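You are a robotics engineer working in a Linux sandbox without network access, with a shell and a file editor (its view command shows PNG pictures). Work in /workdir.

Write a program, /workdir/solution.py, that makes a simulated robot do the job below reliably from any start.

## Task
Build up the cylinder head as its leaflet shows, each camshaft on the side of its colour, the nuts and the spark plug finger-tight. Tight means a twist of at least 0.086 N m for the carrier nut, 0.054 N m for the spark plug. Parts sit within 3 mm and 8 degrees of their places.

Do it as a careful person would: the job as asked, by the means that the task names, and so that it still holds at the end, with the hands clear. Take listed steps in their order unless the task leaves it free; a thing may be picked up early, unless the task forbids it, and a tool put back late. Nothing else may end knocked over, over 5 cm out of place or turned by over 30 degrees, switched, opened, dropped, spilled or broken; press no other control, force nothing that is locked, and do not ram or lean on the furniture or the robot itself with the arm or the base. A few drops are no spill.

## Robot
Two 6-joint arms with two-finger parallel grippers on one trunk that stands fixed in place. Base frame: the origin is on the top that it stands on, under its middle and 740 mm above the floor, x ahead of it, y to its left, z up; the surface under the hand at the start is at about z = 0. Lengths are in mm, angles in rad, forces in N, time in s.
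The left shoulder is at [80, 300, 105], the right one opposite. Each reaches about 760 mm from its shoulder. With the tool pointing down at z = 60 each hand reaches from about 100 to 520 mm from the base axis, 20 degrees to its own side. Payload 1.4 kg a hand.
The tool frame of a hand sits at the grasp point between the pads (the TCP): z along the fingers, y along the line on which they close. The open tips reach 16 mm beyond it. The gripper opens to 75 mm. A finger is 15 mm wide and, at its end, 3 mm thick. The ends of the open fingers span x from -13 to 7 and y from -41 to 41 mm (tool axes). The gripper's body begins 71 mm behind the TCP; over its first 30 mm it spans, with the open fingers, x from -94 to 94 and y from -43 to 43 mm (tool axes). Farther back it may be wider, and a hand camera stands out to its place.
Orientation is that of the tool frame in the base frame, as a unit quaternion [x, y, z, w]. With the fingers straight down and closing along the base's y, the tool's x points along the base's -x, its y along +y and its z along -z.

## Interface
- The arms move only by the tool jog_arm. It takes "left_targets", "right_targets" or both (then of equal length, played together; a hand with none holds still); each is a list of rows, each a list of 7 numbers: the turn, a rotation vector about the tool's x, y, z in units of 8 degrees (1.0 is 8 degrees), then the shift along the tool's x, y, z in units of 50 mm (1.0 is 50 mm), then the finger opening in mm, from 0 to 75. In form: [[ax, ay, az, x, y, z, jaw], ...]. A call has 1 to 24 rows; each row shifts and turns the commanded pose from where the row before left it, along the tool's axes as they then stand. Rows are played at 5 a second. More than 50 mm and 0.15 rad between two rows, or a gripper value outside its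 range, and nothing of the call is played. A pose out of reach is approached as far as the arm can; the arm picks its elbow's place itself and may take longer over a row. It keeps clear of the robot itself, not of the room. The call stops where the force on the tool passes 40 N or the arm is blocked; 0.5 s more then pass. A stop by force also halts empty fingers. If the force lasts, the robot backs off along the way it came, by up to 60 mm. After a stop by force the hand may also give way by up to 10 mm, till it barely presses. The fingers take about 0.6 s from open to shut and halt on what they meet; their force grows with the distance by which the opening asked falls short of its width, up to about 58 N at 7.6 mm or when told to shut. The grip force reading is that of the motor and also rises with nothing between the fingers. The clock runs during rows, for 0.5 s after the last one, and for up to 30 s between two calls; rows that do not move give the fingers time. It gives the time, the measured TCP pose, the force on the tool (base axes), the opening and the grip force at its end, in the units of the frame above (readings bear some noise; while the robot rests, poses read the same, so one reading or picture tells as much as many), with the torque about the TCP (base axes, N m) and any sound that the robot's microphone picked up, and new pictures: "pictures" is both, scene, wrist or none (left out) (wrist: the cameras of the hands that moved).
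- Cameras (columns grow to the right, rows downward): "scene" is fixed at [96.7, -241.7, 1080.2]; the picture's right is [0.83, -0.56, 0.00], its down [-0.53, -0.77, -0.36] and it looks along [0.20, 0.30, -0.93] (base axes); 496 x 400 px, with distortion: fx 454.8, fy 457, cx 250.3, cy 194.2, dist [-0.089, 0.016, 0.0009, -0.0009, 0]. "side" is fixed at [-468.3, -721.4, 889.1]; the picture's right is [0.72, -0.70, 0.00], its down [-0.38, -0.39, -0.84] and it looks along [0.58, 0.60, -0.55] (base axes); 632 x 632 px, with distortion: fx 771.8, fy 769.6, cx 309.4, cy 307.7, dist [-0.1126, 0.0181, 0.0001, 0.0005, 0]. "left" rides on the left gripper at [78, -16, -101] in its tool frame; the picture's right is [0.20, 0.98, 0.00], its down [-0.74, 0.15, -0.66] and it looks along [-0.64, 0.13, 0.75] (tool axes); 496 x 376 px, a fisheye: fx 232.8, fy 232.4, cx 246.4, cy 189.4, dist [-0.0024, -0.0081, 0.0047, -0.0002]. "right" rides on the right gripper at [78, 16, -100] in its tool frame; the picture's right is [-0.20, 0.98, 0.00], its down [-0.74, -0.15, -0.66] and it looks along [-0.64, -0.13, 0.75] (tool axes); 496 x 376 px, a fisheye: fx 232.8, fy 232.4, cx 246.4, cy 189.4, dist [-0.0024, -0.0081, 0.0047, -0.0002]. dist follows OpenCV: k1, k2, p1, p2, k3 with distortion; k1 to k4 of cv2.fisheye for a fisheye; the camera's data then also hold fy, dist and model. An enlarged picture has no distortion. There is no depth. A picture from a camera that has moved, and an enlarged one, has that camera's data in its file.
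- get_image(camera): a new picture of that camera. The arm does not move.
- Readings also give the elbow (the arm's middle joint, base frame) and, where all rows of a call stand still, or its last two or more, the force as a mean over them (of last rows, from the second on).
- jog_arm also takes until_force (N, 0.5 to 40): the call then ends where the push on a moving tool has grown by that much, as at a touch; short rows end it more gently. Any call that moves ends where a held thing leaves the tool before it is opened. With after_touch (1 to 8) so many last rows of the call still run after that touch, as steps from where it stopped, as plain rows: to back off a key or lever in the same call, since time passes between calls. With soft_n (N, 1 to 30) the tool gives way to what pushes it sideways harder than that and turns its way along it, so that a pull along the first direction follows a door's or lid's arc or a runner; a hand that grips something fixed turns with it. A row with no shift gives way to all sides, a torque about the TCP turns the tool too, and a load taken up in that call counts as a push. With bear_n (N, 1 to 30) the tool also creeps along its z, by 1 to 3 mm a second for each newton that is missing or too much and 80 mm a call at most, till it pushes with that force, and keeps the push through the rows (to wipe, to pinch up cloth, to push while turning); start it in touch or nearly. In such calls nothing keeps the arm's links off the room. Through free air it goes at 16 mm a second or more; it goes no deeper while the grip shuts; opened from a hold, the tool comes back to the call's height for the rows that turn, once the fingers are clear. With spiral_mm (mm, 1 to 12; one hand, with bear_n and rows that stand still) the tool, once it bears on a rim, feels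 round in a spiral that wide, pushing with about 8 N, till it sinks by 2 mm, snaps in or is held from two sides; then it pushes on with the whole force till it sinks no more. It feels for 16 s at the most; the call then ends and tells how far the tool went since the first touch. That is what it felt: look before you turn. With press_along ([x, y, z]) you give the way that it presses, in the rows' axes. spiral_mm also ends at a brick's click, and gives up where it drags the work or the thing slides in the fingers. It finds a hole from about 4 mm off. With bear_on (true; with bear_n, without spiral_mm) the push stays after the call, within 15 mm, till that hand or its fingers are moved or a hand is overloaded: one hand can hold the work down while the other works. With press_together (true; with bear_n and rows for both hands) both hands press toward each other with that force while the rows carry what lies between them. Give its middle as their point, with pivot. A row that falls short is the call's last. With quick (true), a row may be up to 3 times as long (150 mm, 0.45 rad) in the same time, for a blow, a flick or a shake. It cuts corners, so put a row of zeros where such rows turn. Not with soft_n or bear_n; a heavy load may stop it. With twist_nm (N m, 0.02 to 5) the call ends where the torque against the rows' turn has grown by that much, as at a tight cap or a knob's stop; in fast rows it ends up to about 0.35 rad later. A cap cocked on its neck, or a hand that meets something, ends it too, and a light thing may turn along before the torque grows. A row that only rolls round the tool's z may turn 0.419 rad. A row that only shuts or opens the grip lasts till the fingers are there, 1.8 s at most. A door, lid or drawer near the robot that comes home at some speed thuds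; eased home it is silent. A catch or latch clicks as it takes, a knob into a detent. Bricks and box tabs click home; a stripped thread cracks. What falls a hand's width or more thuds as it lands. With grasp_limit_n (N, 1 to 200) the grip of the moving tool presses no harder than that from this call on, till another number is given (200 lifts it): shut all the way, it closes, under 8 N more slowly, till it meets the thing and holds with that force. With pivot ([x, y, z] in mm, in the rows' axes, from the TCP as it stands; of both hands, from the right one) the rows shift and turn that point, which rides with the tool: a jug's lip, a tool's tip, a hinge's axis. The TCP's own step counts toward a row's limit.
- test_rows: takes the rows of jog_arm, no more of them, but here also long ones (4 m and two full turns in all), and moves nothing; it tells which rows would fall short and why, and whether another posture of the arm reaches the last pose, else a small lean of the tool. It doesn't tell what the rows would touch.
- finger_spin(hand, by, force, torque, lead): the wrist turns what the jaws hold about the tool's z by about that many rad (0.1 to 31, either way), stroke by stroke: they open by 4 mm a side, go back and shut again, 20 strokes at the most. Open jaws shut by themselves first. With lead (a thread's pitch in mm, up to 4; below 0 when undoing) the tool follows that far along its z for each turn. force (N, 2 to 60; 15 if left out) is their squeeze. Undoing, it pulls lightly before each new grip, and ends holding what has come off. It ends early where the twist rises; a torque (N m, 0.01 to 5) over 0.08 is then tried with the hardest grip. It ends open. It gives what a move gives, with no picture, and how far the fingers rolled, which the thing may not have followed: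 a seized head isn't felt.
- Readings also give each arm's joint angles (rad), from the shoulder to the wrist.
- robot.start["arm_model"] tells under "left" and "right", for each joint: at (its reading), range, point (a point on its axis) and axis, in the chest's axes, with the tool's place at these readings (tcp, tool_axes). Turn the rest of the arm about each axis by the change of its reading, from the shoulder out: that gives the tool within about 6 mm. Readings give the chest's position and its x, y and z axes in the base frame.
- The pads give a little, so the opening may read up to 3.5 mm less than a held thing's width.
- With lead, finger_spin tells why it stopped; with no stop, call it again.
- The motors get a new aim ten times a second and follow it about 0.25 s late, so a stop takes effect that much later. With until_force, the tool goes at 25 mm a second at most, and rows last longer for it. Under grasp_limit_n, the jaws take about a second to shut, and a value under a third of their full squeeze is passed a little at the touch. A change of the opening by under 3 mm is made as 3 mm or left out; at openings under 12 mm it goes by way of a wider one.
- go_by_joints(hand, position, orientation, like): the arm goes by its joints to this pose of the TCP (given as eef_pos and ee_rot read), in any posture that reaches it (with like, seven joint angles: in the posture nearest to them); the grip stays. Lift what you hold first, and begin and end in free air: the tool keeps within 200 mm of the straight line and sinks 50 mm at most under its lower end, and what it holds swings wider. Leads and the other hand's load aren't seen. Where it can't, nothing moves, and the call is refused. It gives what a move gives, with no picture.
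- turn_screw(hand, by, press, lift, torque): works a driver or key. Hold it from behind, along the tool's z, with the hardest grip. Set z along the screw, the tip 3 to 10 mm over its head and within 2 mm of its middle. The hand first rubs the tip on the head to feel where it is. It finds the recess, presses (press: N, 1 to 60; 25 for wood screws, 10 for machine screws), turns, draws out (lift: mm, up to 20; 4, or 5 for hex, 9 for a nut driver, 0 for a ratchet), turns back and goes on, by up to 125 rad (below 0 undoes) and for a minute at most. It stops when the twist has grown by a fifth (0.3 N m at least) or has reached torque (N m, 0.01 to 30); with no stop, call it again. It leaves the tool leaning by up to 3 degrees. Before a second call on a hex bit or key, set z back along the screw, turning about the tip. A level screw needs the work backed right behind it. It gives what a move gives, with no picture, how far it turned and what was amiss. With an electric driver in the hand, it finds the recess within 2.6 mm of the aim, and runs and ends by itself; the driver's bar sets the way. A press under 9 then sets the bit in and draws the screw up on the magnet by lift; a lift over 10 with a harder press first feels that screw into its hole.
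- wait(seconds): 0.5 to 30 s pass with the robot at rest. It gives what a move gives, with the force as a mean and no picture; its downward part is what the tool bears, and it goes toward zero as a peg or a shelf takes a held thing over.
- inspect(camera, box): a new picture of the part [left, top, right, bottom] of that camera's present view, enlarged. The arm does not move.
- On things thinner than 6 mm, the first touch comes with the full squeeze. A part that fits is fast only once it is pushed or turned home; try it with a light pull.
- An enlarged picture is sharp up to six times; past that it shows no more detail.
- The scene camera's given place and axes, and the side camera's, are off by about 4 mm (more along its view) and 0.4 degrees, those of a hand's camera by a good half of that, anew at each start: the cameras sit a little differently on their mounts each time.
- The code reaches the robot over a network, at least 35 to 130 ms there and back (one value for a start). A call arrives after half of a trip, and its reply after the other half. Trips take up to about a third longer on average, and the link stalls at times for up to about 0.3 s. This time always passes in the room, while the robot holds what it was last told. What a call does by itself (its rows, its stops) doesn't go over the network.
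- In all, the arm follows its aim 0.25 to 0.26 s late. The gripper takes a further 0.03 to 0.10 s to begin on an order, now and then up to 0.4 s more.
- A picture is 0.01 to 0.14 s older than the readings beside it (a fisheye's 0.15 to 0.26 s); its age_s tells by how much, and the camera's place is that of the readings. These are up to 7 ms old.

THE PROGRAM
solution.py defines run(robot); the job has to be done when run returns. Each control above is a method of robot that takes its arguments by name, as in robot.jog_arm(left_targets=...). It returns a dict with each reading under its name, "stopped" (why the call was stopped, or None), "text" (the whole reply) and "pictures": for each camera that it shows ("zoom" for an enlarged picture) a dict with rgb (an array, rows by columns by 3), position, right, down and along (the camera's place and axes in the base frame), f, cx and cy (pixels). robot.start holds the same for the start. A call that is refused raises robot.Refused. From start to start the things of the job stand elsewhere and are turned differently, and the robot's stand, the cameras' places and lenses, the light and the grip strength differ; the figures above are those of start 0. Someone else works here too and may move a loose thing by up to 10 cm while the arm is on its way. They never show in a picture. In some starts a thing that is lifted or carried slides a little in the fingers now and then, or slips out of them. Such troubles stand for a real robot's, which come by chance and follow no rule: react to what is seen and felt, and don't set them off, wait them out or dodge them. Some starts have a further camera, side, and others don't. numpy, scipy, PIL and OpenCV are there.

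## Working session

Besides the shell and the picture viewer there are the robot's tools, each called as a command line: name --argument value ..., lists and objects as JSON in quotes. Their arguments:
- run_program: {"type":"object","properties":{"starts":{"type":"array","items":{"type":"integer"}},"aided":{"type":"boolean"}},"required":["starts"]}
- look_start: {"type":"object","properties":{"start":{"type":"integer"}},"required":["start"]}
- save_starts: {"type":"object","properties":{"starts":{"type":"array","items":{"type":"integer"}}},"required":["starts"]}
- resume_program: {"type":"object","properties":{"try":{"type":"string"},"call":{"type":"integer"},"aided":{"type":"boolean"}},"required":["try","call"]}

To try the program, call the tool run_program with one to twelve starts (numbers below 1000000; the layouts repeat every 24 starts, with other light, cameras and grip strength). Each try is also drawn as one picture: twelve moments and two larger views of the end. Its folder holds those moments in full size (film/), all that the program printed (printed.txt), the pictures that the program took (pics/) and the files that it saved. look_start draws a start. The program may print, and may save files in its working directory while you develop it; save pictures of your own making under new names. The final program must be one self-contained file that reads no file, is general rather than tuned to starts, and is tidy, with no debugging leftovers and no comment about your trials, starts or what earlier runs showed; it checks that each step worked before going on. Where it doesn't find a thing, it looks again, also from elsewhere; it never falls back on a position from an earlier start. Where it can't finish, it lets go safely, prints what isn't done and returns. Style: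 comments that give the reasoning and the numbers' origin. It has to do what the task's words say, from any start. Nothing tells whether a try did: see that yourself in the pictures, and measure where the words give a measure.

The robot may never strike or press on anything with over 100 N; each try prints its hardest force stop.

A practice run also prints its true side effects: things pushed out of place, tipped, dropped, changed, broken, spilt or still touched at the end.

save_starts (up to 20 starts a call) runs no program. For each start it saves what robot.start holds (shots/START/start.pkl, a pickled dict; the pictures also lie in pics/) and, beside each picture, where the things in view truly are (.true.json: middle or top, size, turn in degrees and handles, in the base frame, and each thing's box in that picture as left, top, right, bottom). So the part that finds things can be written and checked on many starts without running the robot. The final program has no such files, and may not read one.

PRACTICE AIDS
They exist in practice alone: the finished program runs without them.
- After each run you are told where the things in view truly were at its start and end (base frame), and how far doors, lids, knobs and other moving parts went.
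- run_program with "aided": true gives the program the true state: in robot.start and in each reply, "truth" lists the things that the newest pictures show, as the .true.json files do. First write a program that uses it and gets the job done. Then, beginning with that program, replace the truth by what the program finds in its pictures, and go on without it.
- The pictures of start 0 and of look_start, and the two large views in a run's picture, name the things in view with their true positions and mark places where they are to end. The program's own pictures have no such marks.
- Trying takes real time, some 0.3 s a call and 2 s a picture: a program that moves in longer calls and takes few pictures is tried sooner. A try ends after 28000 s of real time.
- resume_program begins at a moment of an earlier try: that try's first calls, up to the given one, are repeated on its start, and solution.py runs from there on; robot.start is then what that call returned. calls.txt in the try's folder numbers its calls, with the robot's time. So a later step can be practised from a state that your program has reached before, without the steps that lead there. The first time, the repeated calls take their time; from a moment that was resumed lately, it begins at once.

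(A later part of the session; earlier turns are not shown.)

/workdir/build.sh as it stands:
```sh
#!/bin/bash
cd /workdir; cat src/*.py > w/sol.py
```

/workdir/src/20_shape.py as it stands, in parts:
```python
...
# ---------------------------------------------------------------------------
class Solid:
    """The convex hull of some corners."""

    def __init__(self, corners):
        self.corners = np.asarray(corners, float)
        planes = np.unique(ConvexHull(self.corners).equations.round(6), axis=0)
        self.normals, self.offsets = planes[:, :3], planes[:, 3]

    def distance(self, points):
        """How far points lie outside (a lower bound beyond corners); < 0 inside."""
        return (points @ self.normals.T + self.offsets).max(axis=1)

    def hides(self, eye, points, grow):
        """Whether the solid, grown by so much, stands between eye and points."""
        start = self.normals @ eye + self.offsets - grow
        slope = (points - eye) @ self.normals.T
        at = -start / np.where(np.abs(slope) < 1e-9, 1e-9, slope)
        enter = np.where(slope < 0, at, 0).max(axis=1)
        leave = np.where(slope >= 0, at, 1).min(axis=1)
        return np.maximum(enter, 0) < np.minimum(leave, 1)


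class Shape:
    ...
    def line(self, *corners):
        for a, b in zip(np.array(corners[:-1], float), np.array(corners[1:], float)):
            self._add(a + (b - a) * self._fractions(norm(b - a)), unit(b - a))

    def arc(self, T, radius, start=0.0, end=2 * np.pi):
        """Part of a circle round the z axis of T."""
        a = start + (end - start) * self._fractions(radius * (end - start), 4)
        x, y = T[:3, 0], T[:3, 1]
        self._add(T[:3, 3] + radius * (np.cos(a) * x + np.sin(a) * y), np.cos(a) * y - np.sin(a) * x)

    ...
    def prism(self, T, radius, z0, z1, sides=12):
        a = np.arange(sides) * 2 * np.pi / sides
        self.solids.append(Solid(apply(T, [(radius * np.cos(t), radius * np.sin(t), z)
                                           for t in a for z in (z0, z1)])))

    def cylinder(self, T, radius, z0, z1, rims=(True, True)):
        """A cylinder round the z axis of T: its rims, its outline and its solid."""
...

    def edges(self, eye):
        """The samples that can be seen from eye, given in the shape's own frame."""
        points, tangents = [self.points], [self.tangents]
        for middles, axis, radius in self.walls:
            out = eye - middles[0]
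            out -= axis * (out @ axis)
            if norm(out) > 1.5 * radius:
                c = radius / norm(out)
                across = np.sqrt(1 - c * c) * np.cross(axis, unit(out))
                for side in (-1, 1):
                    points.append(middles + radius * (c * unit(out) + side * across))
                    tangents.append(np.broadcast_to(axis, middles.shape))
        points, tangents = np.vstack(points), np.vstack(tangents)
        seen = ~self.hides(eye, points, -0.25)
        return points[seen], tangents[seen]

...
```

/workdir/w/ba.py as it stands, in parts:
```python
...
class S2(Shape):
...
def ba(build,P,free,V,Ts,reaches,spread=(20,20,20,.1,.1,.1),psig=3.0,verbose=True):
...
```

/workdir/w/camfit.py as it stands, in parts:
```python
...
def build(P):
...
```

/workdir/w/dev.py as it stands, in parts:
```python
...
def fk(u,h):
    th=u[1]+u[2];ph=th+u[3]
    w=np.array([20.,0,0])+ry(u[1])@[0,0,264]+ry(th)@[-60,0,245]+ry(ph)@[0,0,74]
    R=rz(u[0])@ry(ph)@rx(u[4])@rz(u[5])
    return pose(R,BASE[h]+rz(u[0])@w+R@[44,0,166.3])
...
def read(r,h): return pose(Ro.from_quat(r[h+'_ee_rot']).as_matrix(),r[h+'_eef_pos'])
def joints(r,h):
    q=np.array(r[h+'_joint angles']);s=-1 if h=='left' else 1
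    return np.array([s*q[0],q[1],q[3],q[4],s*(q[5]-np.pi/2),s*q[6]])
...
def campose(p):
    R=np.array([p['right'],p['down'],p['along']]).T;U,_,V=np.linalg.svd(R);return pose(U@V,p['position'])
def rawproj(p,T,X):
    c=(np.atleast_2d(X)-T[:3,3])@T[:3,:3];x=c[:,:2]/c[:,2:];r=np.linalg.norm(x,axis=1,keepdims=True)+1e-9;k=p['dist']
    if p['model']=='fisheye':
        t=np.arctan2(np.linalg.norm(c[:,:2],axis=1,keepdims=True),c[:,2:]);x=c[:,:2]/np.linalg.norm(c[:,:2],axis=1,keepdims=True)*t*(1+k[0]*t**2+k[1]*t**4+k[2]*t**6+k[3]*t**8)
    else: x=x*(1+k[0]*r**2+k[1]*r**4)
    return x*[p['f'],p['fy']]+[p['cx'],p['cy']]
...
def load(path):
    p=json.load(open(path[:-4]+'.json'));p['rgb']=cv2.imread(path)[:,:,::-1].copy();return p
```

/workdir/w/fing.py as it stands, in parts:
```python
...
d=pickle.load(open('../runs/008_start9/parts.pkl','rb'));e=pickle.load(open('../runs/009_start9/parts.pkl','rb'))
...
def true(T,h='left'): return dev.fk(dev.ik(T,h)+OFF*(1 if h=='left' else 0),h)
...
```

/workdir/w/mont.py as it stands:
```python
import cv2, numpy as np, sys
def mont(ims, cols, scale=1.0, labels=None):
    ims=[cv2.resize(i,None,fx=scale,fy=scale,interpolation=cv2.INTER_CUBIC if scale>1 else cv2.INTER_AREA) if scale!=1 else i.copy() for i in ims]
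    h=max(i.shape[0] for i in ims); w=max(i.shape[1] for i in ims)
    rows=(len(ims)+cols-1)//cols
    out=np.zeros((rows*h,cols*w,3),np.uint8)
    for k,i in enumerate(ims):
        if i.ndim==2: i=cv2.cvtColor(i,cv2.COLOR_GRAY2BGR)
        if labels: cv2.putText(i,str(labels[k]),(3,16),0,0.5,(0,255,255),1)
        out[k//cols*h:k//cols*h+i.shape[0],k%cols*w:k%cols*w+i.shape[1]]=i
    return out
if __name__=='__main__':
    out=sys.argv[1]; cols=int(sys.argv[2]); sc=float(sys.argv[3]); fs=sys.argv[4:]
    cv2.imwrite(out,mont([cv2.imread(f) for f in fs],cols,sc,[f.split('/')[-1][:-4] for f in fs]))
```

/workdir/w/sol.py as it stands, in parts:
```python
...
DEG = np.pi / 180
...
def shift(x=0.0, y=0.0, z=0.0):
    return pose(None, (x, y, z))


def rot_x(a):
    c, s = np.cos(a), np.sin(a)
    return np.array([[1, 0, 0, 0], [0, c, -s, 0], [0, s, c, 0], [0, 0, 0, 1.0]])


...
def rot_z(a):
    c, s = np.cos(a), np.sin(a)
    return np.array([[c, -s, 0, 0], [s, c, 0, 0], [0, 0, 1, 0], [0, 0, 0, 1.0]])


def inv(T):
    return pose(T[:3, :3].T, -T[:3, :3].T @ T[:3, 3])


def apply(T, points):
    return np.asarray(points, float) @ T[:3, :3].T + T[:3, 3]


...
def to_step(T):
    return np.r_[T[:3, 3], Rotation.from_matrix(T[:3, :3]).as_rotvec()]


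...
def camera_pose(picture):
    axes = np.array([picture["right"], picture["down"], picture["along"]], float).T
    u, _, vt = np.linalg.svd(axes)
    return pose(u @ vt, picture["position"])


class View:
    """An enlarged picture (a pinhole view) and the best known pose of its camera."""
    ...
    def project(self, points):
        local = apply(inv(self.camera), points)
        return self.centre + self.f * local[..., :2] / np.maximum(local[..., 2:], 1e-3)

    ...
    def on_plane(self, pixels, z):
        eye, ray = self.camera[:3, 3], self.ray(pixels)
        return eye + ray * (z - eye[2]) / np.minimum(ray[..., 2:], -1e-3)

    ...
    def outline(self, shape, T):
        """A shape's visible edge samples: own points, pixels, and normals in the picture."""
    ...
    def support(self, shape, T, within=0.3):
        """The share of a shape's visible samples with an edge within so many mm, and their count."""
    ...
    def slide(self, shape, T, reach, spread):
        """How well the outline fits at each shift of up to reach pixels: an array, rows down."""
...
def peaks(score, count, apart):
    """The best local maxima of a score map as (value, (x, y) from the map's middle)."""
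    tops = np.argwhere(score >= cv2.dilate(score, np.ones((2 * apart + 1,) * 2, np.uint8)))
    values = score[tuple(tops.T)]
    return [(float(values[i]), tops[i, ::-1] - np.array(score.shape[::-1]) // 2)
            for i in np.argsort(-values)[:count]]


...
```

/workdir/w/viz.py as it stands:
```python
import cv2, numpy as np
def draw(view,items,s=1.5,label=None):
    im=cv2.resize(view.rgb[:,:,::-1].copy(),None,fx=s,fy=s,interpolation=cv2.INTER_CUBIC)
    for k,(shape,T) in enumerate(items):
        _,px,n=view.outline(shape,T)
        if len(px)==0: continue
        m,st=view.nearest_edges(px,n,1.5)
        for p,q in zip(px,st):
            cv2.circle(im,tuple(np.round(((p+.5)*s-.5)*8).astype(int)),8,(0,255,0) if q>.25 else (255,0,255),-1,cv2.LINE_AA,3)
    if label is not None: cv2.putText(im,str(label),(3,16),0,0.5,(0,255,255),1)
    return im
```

View /workdir/w/m.png

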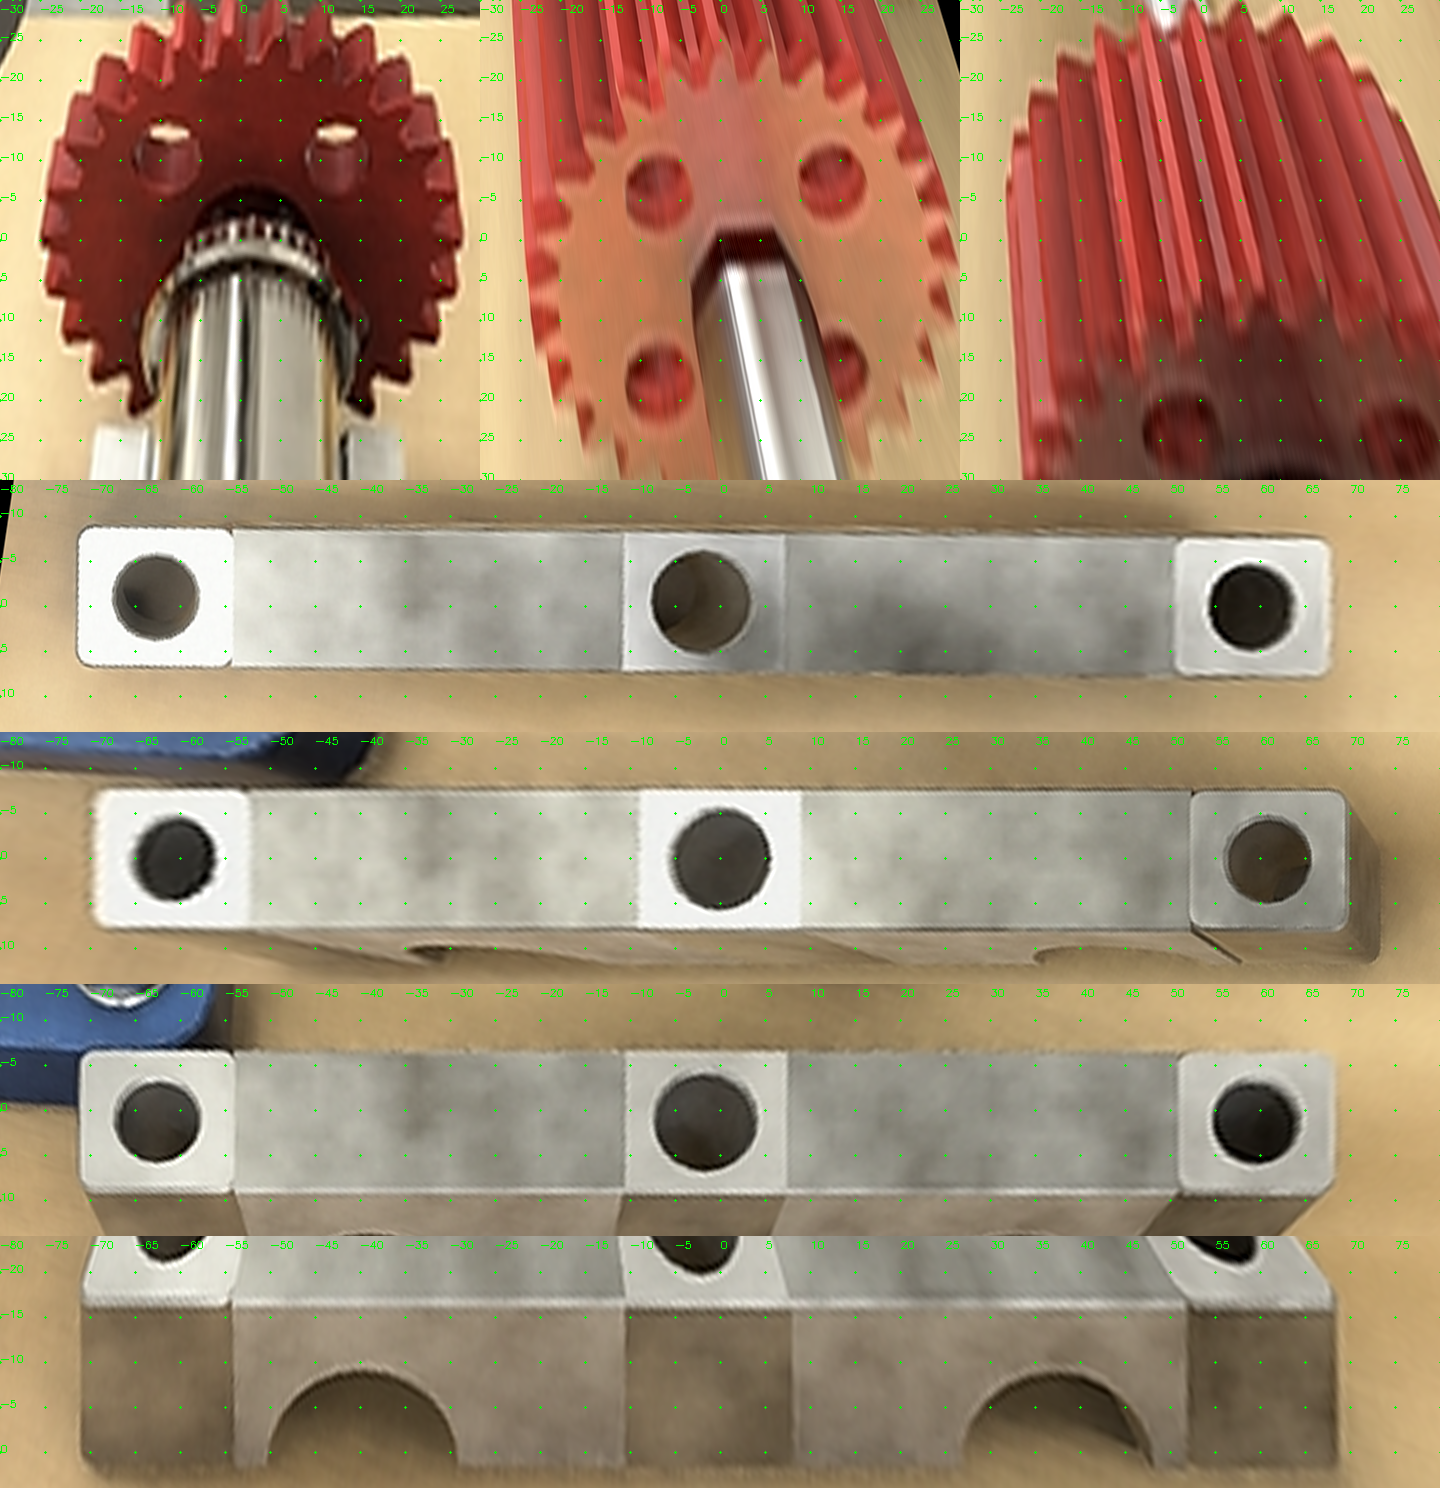

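View /workdir/w/m2.png

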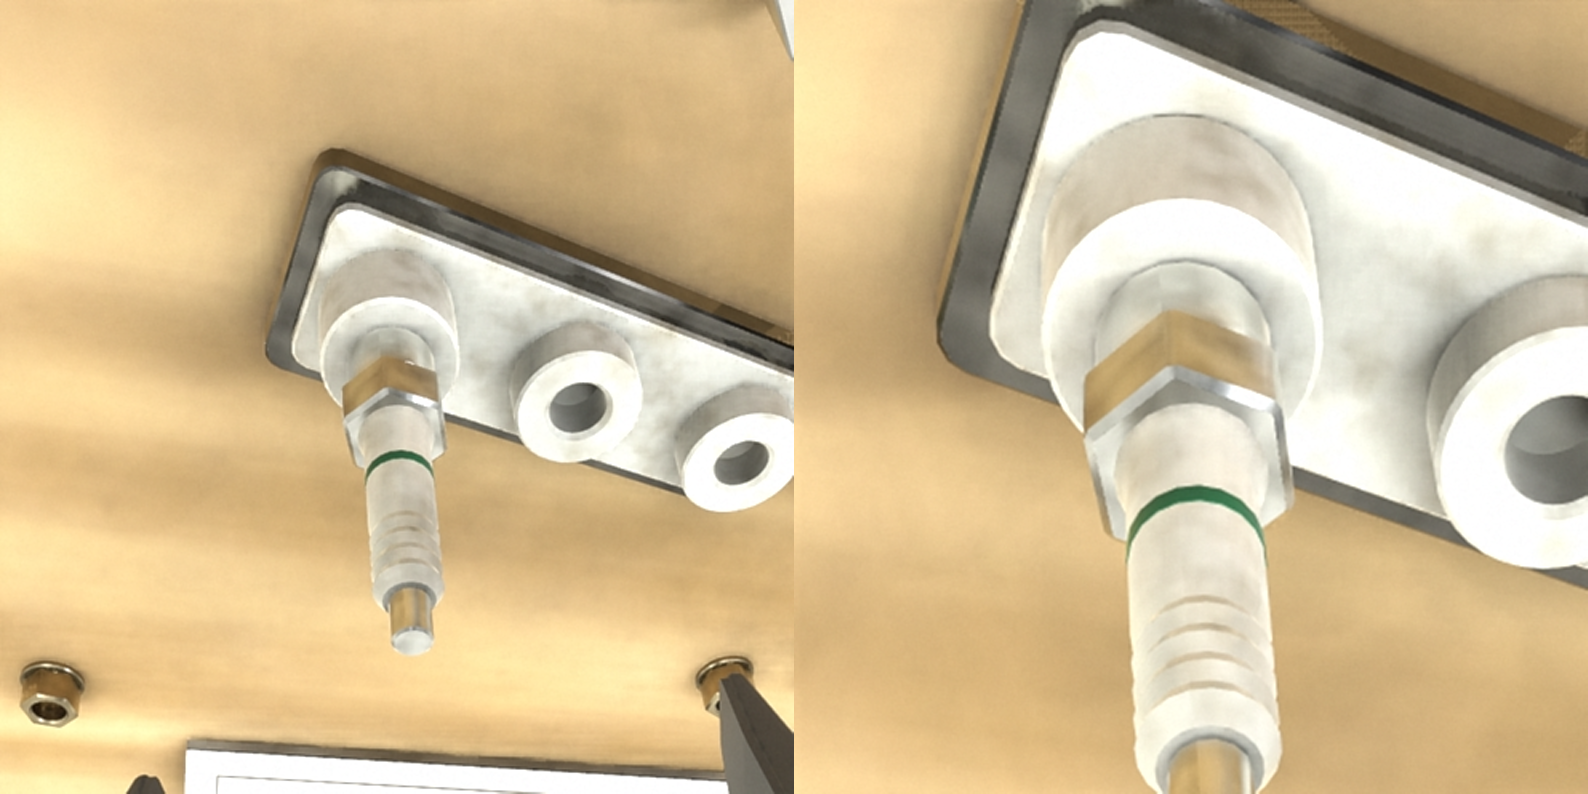

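```bash
cd /workdir; python3 - <<'E'
s=open('src/20_shape.py').read()
s=s.replace('''    def edges(self, eye):''','''    def extrusion(self, outline, z0, z1, rims=(True, True), uprights=True):
        """A convex outline (x, y) drawn out along z."""
        for z, shown in zip((z0, z1), rims):
            if shown:
                self.line(*[(x, y, z) for x, y in [*outline, outline[0]]])
        for x, y in outline if uprights else ():
            self.line((x, y, z0), (x, y, z1))
        self.solids.append(Solid([(x, y, z) for x, y in outline for z in (z0, z1)]))

    def edges(self, eye):''')
s=s.replace('''class Solid:''','''def polygon(radius, sides, turn=0.0):
    a = turn + np.arange(sides) * 2 * np.pi / sides
    return radius * np.c_[np.cos(a), np.sin(a)]


class Solid:''')
s=s.replace('''        a = np.arange(sides) * 2 * np.pi / sides
        self.solids.append(Solid(apply(T, [(radius * np.cos(t), radius * np.sin(t), z)
                                           for t in a for z in (z0, z1)])))''','''        self.solids.append(Solid(apply(T, [(x, y, z) for x, y in polygon(radius, sides) for z in (z0, z1)])))''')
open('src/20_shape.py','w').write(s)
E
./build.sh; cd w; cat > fits.py <<'E'
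from ba import *
from fing import d,true,mont,pickle,dev
from viz import draw
import sys
def views(keys,h='left'): return [View(p,true(T,h)@inv(T)@camera_pose(p)) for k in keys for p,T,g in d[k] if p]
I=np.eye(4)
def egg(r0,r1,dd):
    a=np.arccos((r0-r1)/dd);t=np.linspace(a,2*np.pi-a,14);u=np.linspace(-a,a,7)
    return np.r_[r0*np.c_[np.cos(t),np.sin(t)],r1*np.c_[np.cos(u),np.sin(u)]+[dd,0]]
def cam(P):
    s=S2(2.0,'cam');s.cylinder(I,P['rb'],-P['b'],P['b'])
    s.cylinder(I,P['rj'],P['j0'],P['j1']);s.cylinder(I,P['rj'],P['c1'],P['c2'],(1,1))
    s.cylinder(I,P['rc'],P['c0'],P['c1']-P['ch']);s.cylinder(I,P['rc'],P['c2']+P['ch'],P['c3'])
    s.cylinder(I,P['rs'],P['j1'],P['c0'],(1,1));s.cylinder(I,P['rs'],P['e0'],P['j0'],(1,0));s.cylinder(I,P['rs'],P['c3'],P['p0'],(0,1))
    for k in(-1,1): s.extrusion(egg(P['r0'],P['r1'],P['dd']),k*19-P['lw'],k*19+P['lw'],uprights=False);s.cylinder(I,P['r0'],k*19-P['lw'],k*19+P['lw'],(0,0))
    s.prism(I,P['rr'],P['p0'],P['p1'],24)
    for z in(P['p0'],P['p1']):
        for x,y in polygon(P['hp'],4,np.pi/4): s.arc(shift(x,y,z),P['hr'])
    for k in range(24):
        T=rot_z(k*np.pi/12)
        for w in(-1,1):
            s.line(*apply(T,[(P['rp'],w*P['tw'],P['p0']),(P['rp'],w*P['tw'],P['p1'])]))
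            for z in(P['p0'],P['p1']): s.line(*apply(T,[(P['rp'],w*P['tw'],z),(P['rr'],w*P['rw'],z)]))
    return s
def carrier(P):
    s=S2(2.5,'car');L,W=P['L'],P['W'];s.extrusion([(-L,-W),(L,-W),(L,W),(-L,W)],0,P['H'],(0,1),False)
    s.arc(shift(z=P['H']),P['r0'])
    for k in(-1,1):
        s.arc(shift(k*61,0,P['H']),P['r1'])
        for x in(P['x0'],P['x1']): s.line((k*x,-W,0),(k*x,-W,P['H']),(k*x,W,P['H']),(k*x,W,0))
        for w in(-1,1): s.arc(shift(k*38,w*W,0)@rot_x(np.pi/2),P['rs'],0,np.pi);s.line((k*L,w*W,0),(k*(38+P['rs']),w*W,0));s.line((0,w*W,0),(k*(38-P['rs']),w*W,0))
    return s
def tappet(P):
    s=S2(1.5,'tap');s.cylinder(I,P['r'],0,P['h']);s.arc(shift(z=22),P['r1']);return s
def dowel(P):
    s=S2(1.,'dow');s.cylinder(I,P['r'],P['h0'],P['h']);s.arc(shift(z=24),P['r1']);return s
def nut(P):
    s=S2(1.,'nut');s.cylinder(I,P['rf'],0,P['hf']);s.extrusion(polygon(P['rh'],6),P['hf'],P['h'],(1,1));s.arc(shift(z=11),P['r0']);s.arc(shift(z=P['h1']),P['r1']);return s
def plug(P):
    s=S2(1.5,'plug');s.cylinder(I,P['rb'],P['z0'],P['z1'],(1,0));s.extrusion(polygon(P['rh'],6),P['z1'],P['z2']);s.cylinder(I,P['rc'],P['z2'],P['z5'],(0,1));s.cylinder(I,P['rc']+.1,P['z3'],P['z4'])
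    s.cylinder(I,P['rt'],P['z6'],73);s.cylinder(I,P['rs'],P['zs'],P['z0']);return s
def go(name,build,P,V,T0,turns=(0,),fixed=(),reaches=(1.5,1,1,.7,.5,.5,.3,.3),spread=(20,20,3,.01,.01,.1),reach=30):
    Ts=[]
    for v in V:
        best=None
        for a in turns:
            T=T0@rot_z(a);val,xy=peaks(v.slide(build(P),T,reach,2),1,3)[0];c=T[:3,3];T=T.copy();T[:3,3]=v.on_plane(v.project(c)+xy,c[2])
            if best is None or val>best[0]: best=val,T
        Ts.append(best[1] if name!='cam' else T0)
    P,Ts=ba(build,P,[k for k in P if k not in fixed],V,Ts,reaches,spread,psig=1.)
    for v,T in zip(V,Ts): print(name,T[:3,3],to_step(inv(T0)@T)[3:]/DEG,np.round(v.support(build(P),T),2))
    return [draw(v,[(build(P),T)],1) for v,T in zip(V,Ts)]
ims=[]
ims+=go('cam',cam,dict(rb=8.3,b=6,rj=9.8,j0=-61,j1=-43,c0=41,c1=43.2,c2=61,c3=64,ch=.8,rc=12.5,rs=8,e0=-64,r0=14,r1=6,dd=13.5,lw=6,rp=25.5,rr=22,tw=.8,rw=2,p0=71,p1=76,hp=15,hr=4),views(['cam','camz']),shift(366.5,276.3,34)@rot_x(-np.pi/2)@rot_z(-np.pi/2),fixed=('j0','c2'),spread=(3,3,3,.01,.01,.01))[::2]
ims+=go('carrier',carrier,dict(L=69.5,W=7.7,H=18,r0=5.5,r1=4.7,x0=9,x1=52.3,rs=10.3),views(['carrier']),shift(267,226,0)@rot_z(86*DEG))
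ims+=go('tappet',tappet,dict(r=13,h=21.3,r1=12.3),views(['tappet']),shift(313,243,0),fixed=('r',))
ims+=go('dowel',dowel,dict(r=5,h0=1.2,h=22.8,r1=3.8),views(['dowel']),shift(236,129,0),fixed=('r',),reach=60)
ims+=go('nut',nut,dict(rf=8.2,hf=1.5,rh=7.4,h=10.5,r0=5,h1=10,r1=4.2),views(['nut']),shift(157,78,0),np.arange(6)*10*DEG,reach=60,spread=(20,20,1,.01,.01,.1))
ims+=go('plug',plug,dict(rb=7,z0=13,z1=26,z2=34,rh=9.2,rc=5.3,z3=43,z4=45,z5=64,z6=65,rt=3,rs=12.5,zs=0),views(['plug','plugz'],'right'),shift(426,-123,11),np.arange(6)*10*DEG,reach=100,spread=(20,20,1,.03,.03,.1),reaches=(3,2,2,1.5,1,1,.5,.5))
cv2.imwrite('m.png',mont(ims,4,.85))
E
time python3 fits.py
```

```text
rb=8.32(0.05)  b=5.61(0.04)  rj=9.98(0.03)  j1=-43.40(0.05)  c0=40.81(0.04)  c1=43.43(0.05)  c3=63.64(0.05)  ch=0.97(0.04)  rc=12.51(0.04)  rs=8.01(0.02)  e0=-64.01(0.08)  r0=13.66(0.04)  r1=6.25(0.32)  dd=13.93(0.47)  lw=6.07(0.02)  rp=25.59(0.06)  rr=22.47(0.87)  tw=1.16(0.05)  rw=3.04(0.52)  p0=70.29(0.06)  p1=76.17(0.07)  hp=15.08(0.10)  hr=4.22(0.08) med 1.0
cam [366.58 275.53  34.21] [-0.25  0.26 -0.05] [  0.55 745.  ]
cam [366.57 276.93  34.3 ] [ 0.2   1.15 -0.25] [  0.31 759.  ]
cam [367.74 275.99  33.31] [-0.31  0.24  0.29] [  0.55 736.  ]
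cam [367.33 275.98  33.07] [-0.35  0.3  -1.2 ] [  0.62 726.  ]
cam [366.57 277.56  33.91] [-0.18  0.   -1.02] [  0.58 549.  ]
cam [367.8  276.21  31.69] [ 0.35 -0.59 -0.67] [  0.37 540.  ]
cam [367.17 276.63  33.11] [-0.05 -0.12 -0.7 ] [  0.58 542.  ]
cam [367.22 276.19  33.69] [-0.25  0.49  0.04] [  0.83 331.  ]
L=69.76(0.14)  W=7.67(0.03)  H=18.56(0.28)  r0=5.55(0.08)  r1=4.64(0.07)  x0=9.01(0.11)  x1=52.39(0.12)  rs=10.74(0.19) med 0.23
carrier [266.42 224.59  -1.74] [ 2.59 -0.72  0.52] [  0.95 282.  ]
carrier [266.65 225.44  -1.32] [1.39 0.1  0.04] [  0.89 278.  ]
carrier [266.21 224.56  -0.61] [-2.13 -0.38  0.38] [  0.9 278. ]
h=21.38(0.09)  r1=12.50(0.03) med 0.26
tappet [311.65 242.18  -0.1 ] [ 0.22  0.38 -0.  ] [  0.94 161.  ]
tappet [312.79 242.87  -0.35] [0.26 0.44 0.  ] [  0.98 162.  ]
h0=0.48(0.26)  h=22.73(0.08)  r1=3.80(0.03) med 0.24
dowel [235.41 128.54  -1.48] [0.19 0.13 0.  ] [  0.95 118.  ]
dowel [237.23 127.87  -0.67] [-0.22 -0.6  -0.  ] [  0.98 117.  ]
rf=8.12(0.04)  hf=1.62(0.07)  rh=7.38(0.04)  h=10.38(0.07)  r0=4.85(0.04)  h1=10.00(1.00)  r1=4.20(1.00) med 0.93
nut [157.21  76.86  -0.64] [ 0.35 -0.51 57.26] [  0.77 209.  ]
nut [156.37  78.65   2.73] [-0.44 -0.24 49.35] [  0.85 200.  ]
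nut [157.35  76.56  -0.23] [ 0.42  0.84 39.87] [  0.76 208.  ]
rb=7.42(0.09)  z0=13.87(0.47)  z1=23.77(0.42)  z2=33.40(0.39)  rh=8.95(0.08)  rc=5.31(0.05)  z3=43.62(0.38)  z4=43.62(0.38)  z5=65.02(0.47)  z6=66.30(0.49)  rt=2.92(0.11)  rs=11.91(0.07)  zs=0.50(0.64) med 0.39
plug [ 423.98 -122.9    11.49] [ 0.59  0.01 20.43] [  0.71 299.  ]
plug [ 423.64 -123.04   10.87] [ 0.55  0.35 19.9 ] [  0.84 276.  ]
real	0m7.792s
user	0m8.499s
sys	0m0.388s
```

View /workdir/w/m.png

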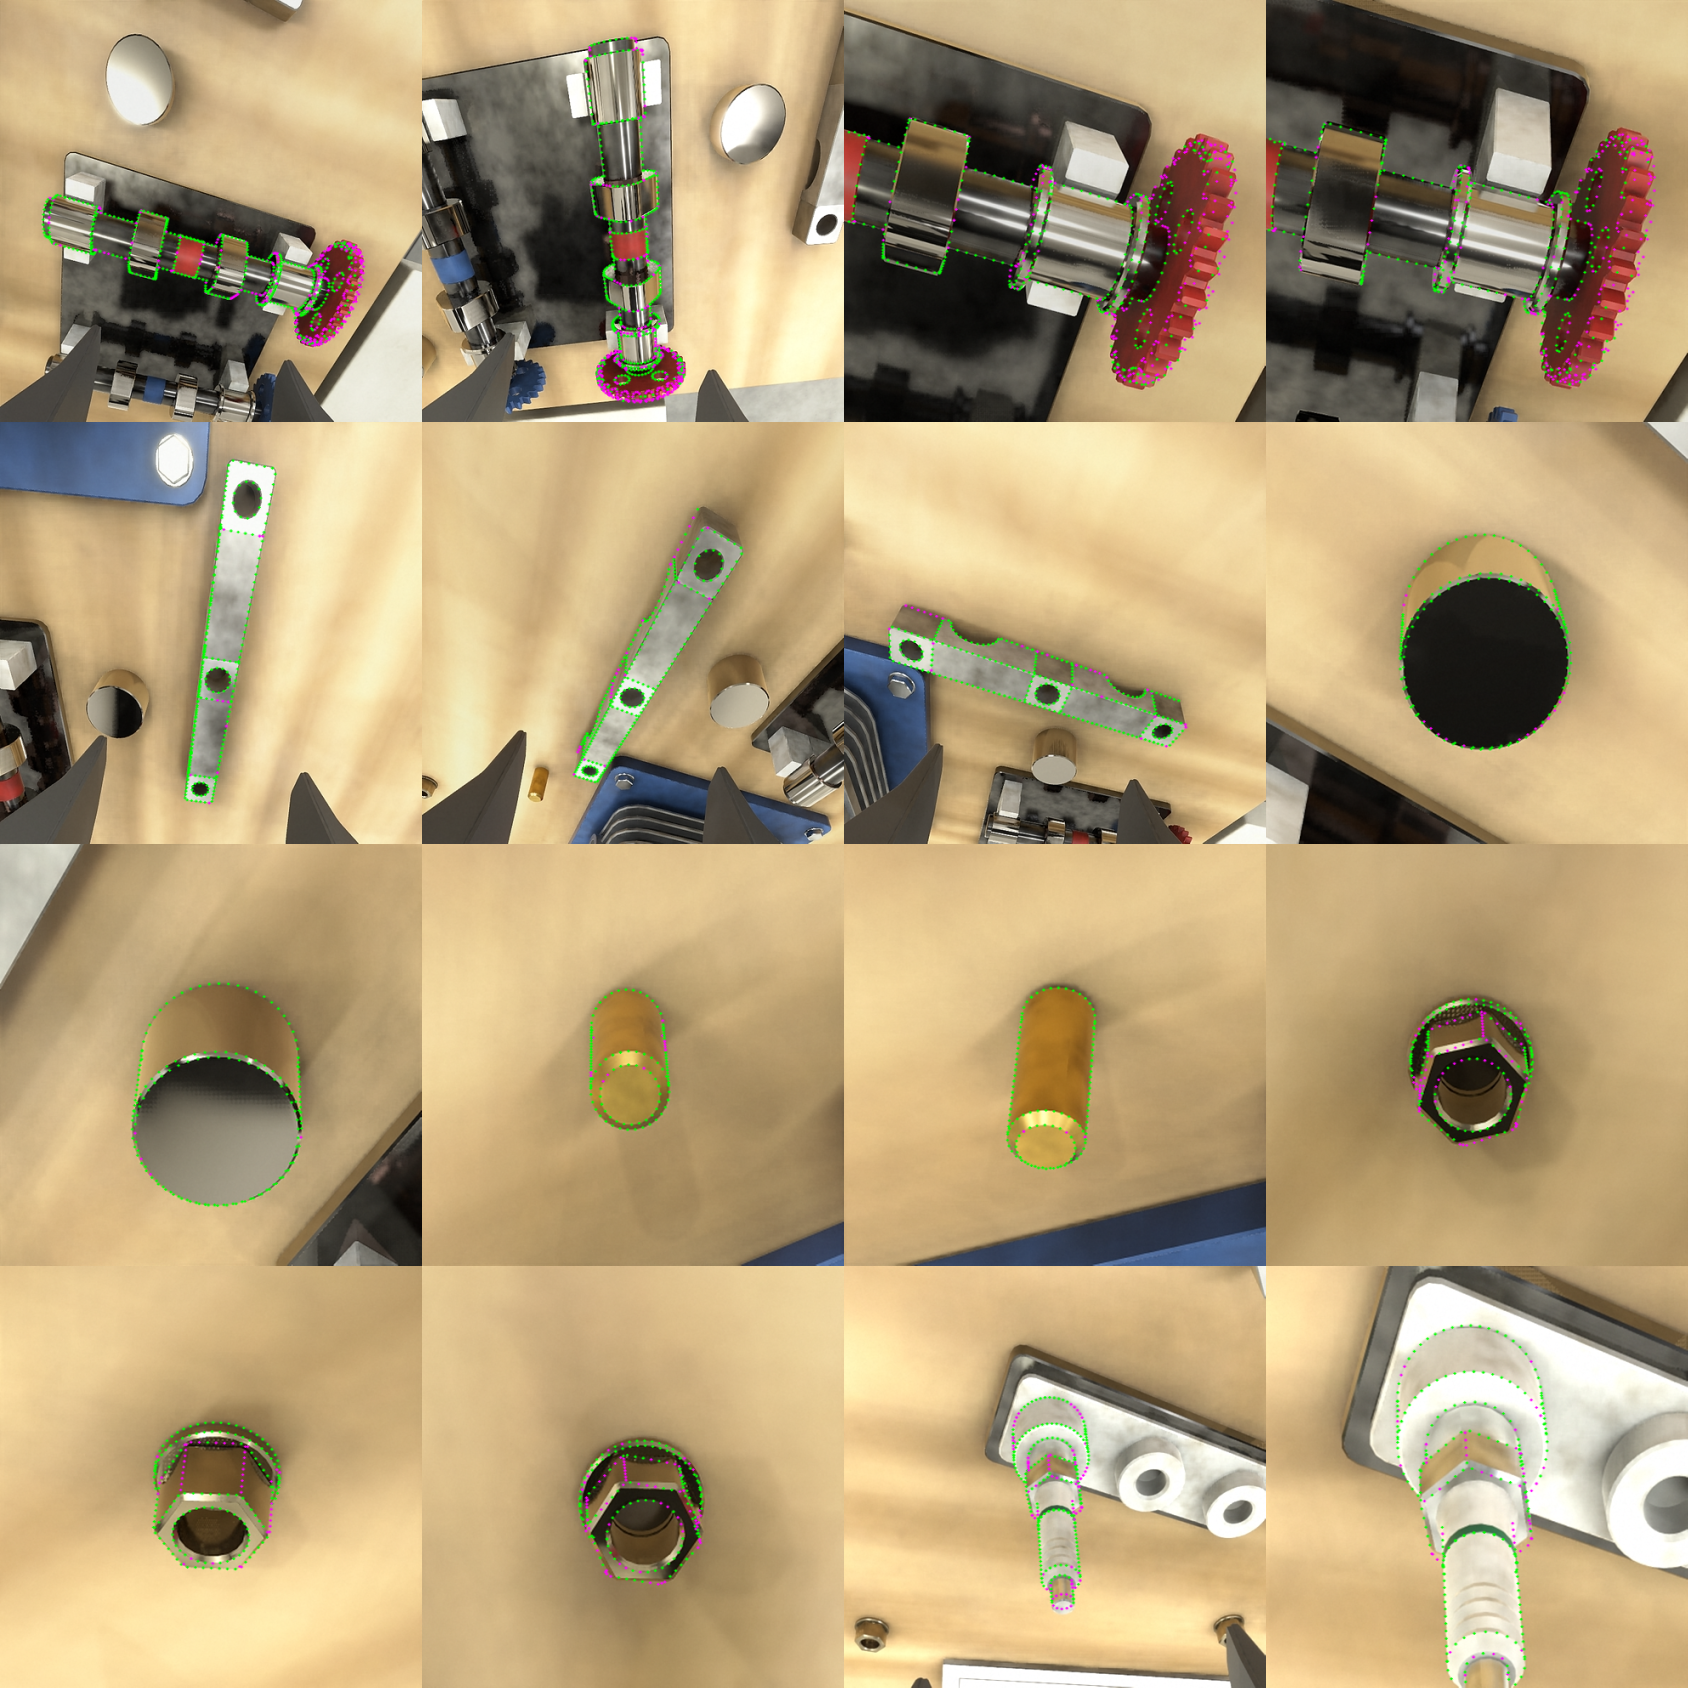

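```bash
cd /workdir/w; cat > t.py <<'E'
import dev,pickle,numpy as np,cv2,json,glob
from mont import mont
Hs=pickle.load(open('heads.pkl','rb'))
ims=[]
for s in range(24):
    r=pickle.load(open(f'../shots/{s}/start.pkl','rb'))
    e=[np.abs(dev.fk(dev.joints(r,h),h)[:3,3]-r[h+'_eef_pos']).max() for h in('left','right')]
    print(s,np.round(e,1),r['chest position'],np.round(r['pictures']['scene']['position']),Hs[s][:2,3].round() if s in Hs else None,r['left_eef_pos'],r['right_eef_pos'])
    if s in(0,2,5,8,9,13):
        p=r['pictures']['side'];x,y=np.meshgrid(800-np.arange(600)*1.6,0,indexing='ij');X=800-np.arange(600)*1.6;Y=900-np.arange(900)*1.6
        P=np.stack([*np.meshgrid(X,Y,indexing='ij'),np.zeros((600,900))],-1);p=r['pictures']['scene']
        uv=dev.rawproj(p,dev.campose(p),P.reshape(-1,3)).reshape(600,900,2).astype(np.float32);im=cv2.remap(p['rgb'][:,:,::-1].copy(),uv,None,cv2.INTER_CUBIC)
        for a in range(0,801,100):
            for b in range(-500,901,100): cv2.circle(im,(int((900-b)/1.6),int((800-a)/1.6)),2,(0,0,255) if a and b else (255,0,0),-1)
        ims.append(im)
print(r['arm_model']['left'])
cv2.imwrite('m.png',mont(ims,2,.95,[0,2,5,8,9,13]))
E
python3 t.py
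```

```text
0 [0.2 0.2] [0.0, -0.1, 105.1] [  97. -242. 1080.] [368. 135.] [398.2, 291.8, 115.8] [401.1, -292.1, 122.3]
1 [0.3 0.2] [0.1, 0.1, 105.0] [ 108.  -72. 1047.] [363.  77.] [398.4, 292.7, 115.6] [398.9, -293.3, 122.0]
2 [0.1 0.4] [0.1, -0.0, 105.2] [-129.  129. 1082.] [388. 329.] [397.9, 292.0, 111.3] [400.1, -292.5, 118.8]
3 [0.6 0.5] [0.2, 0.0, 104.9] [ -50. -194. 1378.] [363.  83.] [400.3, 292.6, 116.1] [399.1, -293.0, 122.6]
4 [0.3 0.1] [0.1, 0.1, 105.0] [  66.  -76. 1101.] [363.  78.] [399.9, 291.7, 115.1] [399.8, -292.8, 122.9]
5 [0.4 0.4] [0.2, 0.1, 104.9] [-327. -592.  709.] [309. 225.] [400.6, 292.6, 116.1] [400.0, -295.2, 123.2]
6 [0.2 0.2] [0.2, 0.1, 105.0] [ 128.  -10. 1018.] [358.  85.] [400.2, 293.1, 115.3] [399.8, -293.0, 122.5]
7 [0.2 0.2] [-0.2, 0.2, 104.9] [  89.   38. 1066.] [369.  80.] [399.5, 292.7, 115.7] [400.9, -292.5, 122.7]
8 [0.3 0.4] [0.0, -0.1, 104.9] [-198. -399.  903.] [365. 380.] [191.4, 622.7, 114.5] [398.7, -292.3, 123.3]
9 [0.2 0.4] [0.1, -0.0, 105.0] [ -53.  -59. 1023.] [362.  82.] [399.2, 291.6, 115.6] [399.0, -292.8, 122.8]
10 [0.3 0.5] [-0.1, 0.2, 104.9] [-214. -373.  878.] [365. 379.] [191.0, 619.1, 117.1] [399.2, -293.7, 122.9]
11 [0.5 0.5] [0.1, 0.0, 105.1] [ 111. -214. 1043.] [367.  78.] [399.5, 292.0, 106.7] [397.7, -293.1, 126.3]
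12 [0.1 0.4] [-0.0, -0.1, 105.0] [ -49.  124. 1151.] [368. 378.] [190.7, 616.7, 114.5] [399.3, -292.8, 123.0]
13 [0.4 0.2] [0.1, -0.1, 104.9] [-20.  -2. 996.] [363.  84.] [399.6, 293.5, 115.5] [399.7, -292.8, 123.0]
14 [0.3 0.6] [0.1, -0.0, 104.9] [ 40. -48. 990.] [372.  80.] [400.5, 291.9, 115.8] [399.2, -292.2, 122.5]
15 [0.3 0.2] [0.0, 0.0, 105.0] [  43.  235. 1091.] [371. 129.] [399.5, 293.4, 114.8] [399.6, -293.1, 122.6]
16 [0.2 0.2] [0.1, -0.2, 105.1] [-17. -78. 988.] [362.  90.] [399.6, 292.1, 114.9] [400.2, -291.7, 122.3]
17 [0.2 0.3] [0.0, -0.0, 105.2] [ -64.  120. 1126.] [372. 381.] [93.4, 643.6, 117.1] [399.1, -293.6, 124.4]
18 [0.2 0.3] [-0.0, 0.0, 104.9] [-180.  -16. 1451.] [370. 383.] [444.2, 286.8, 114.6] [398.1, -292.9, 127.0]
19 [0.2 0.3] [-0.0, 0.1, 105.1] [ 118. -132. 1043.] [363. 138.] [396.4, 292.5, 115.9] [399.3, -292.3, 122.5]
20 [0.1 0.5] [0.1, -0.1, 105.1] [-275.  208. 1430.] [370. 384.] [439.2, 287.7, 122.5] [399.7, -292.1, 122.9]
21 [0.1 0.2] [-0.1, 0.1, 105.0] [ 17. -50. 998.] [364.  72.] [398.5, 291.8, 116.5] [400.1, -293.4, 123.3]
22 [0.3 0.4] [-0.1, 0.0, 105.0] [ 257.  -28. 1047.] [358.  80.] [398.9, 291.5, 114.8] [400.1, -292.6, 122.4]
23 [0.3 0.5] [-0.1, -0.1, 105.1] [  85.  -26. 1008.] [362.  79.] [398.6, 291.5, 115.6] [399.0, -293.7, 122.6]
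{'at': [0.01152, 0.43214, 0.0, 1.33465, 1.3741, 1.54811, 0.0192], 'range': [[-2.58309, 3.01942], [-1.53589, 2.05949], [0.0, 0.0], [0.03491, 3.05433], [-1.53589, 1.53589], [0.03491, 3.10669], [-2.05949, 2.05949]], 'point': [[60.0, 300.0, -40.9], [80.0, 299.7, 0.0], [80.0, 299.7, 0.0], [190.6, 298.5, 239.8], [442.5, 295.6, 250.9], [482.1, 295.1, 176.9], [442.6, 294.8, 141.6]], 'axis': [[0.0, 0.0, -1.0], [0.0115, 0.9999, 0.0], [0.0, 0.0, 0.0], [0.0115, 0.9999, 0.0], [0.0115, 0.9999, 0.0], [0.9999, -0.0115, 0.0007], [-0.0004, 0.0227, 0.9997]], 'slides': [False, False, False, False, False, False, False], 'tcp': [398.7, 291.5, 10.6], 'tool_axes': [[-1.0, -0.0076, -0.0002], [-0.0076, 0.9997, -0.0227], [0.0004, -0.0227, -0.9997]]}
```

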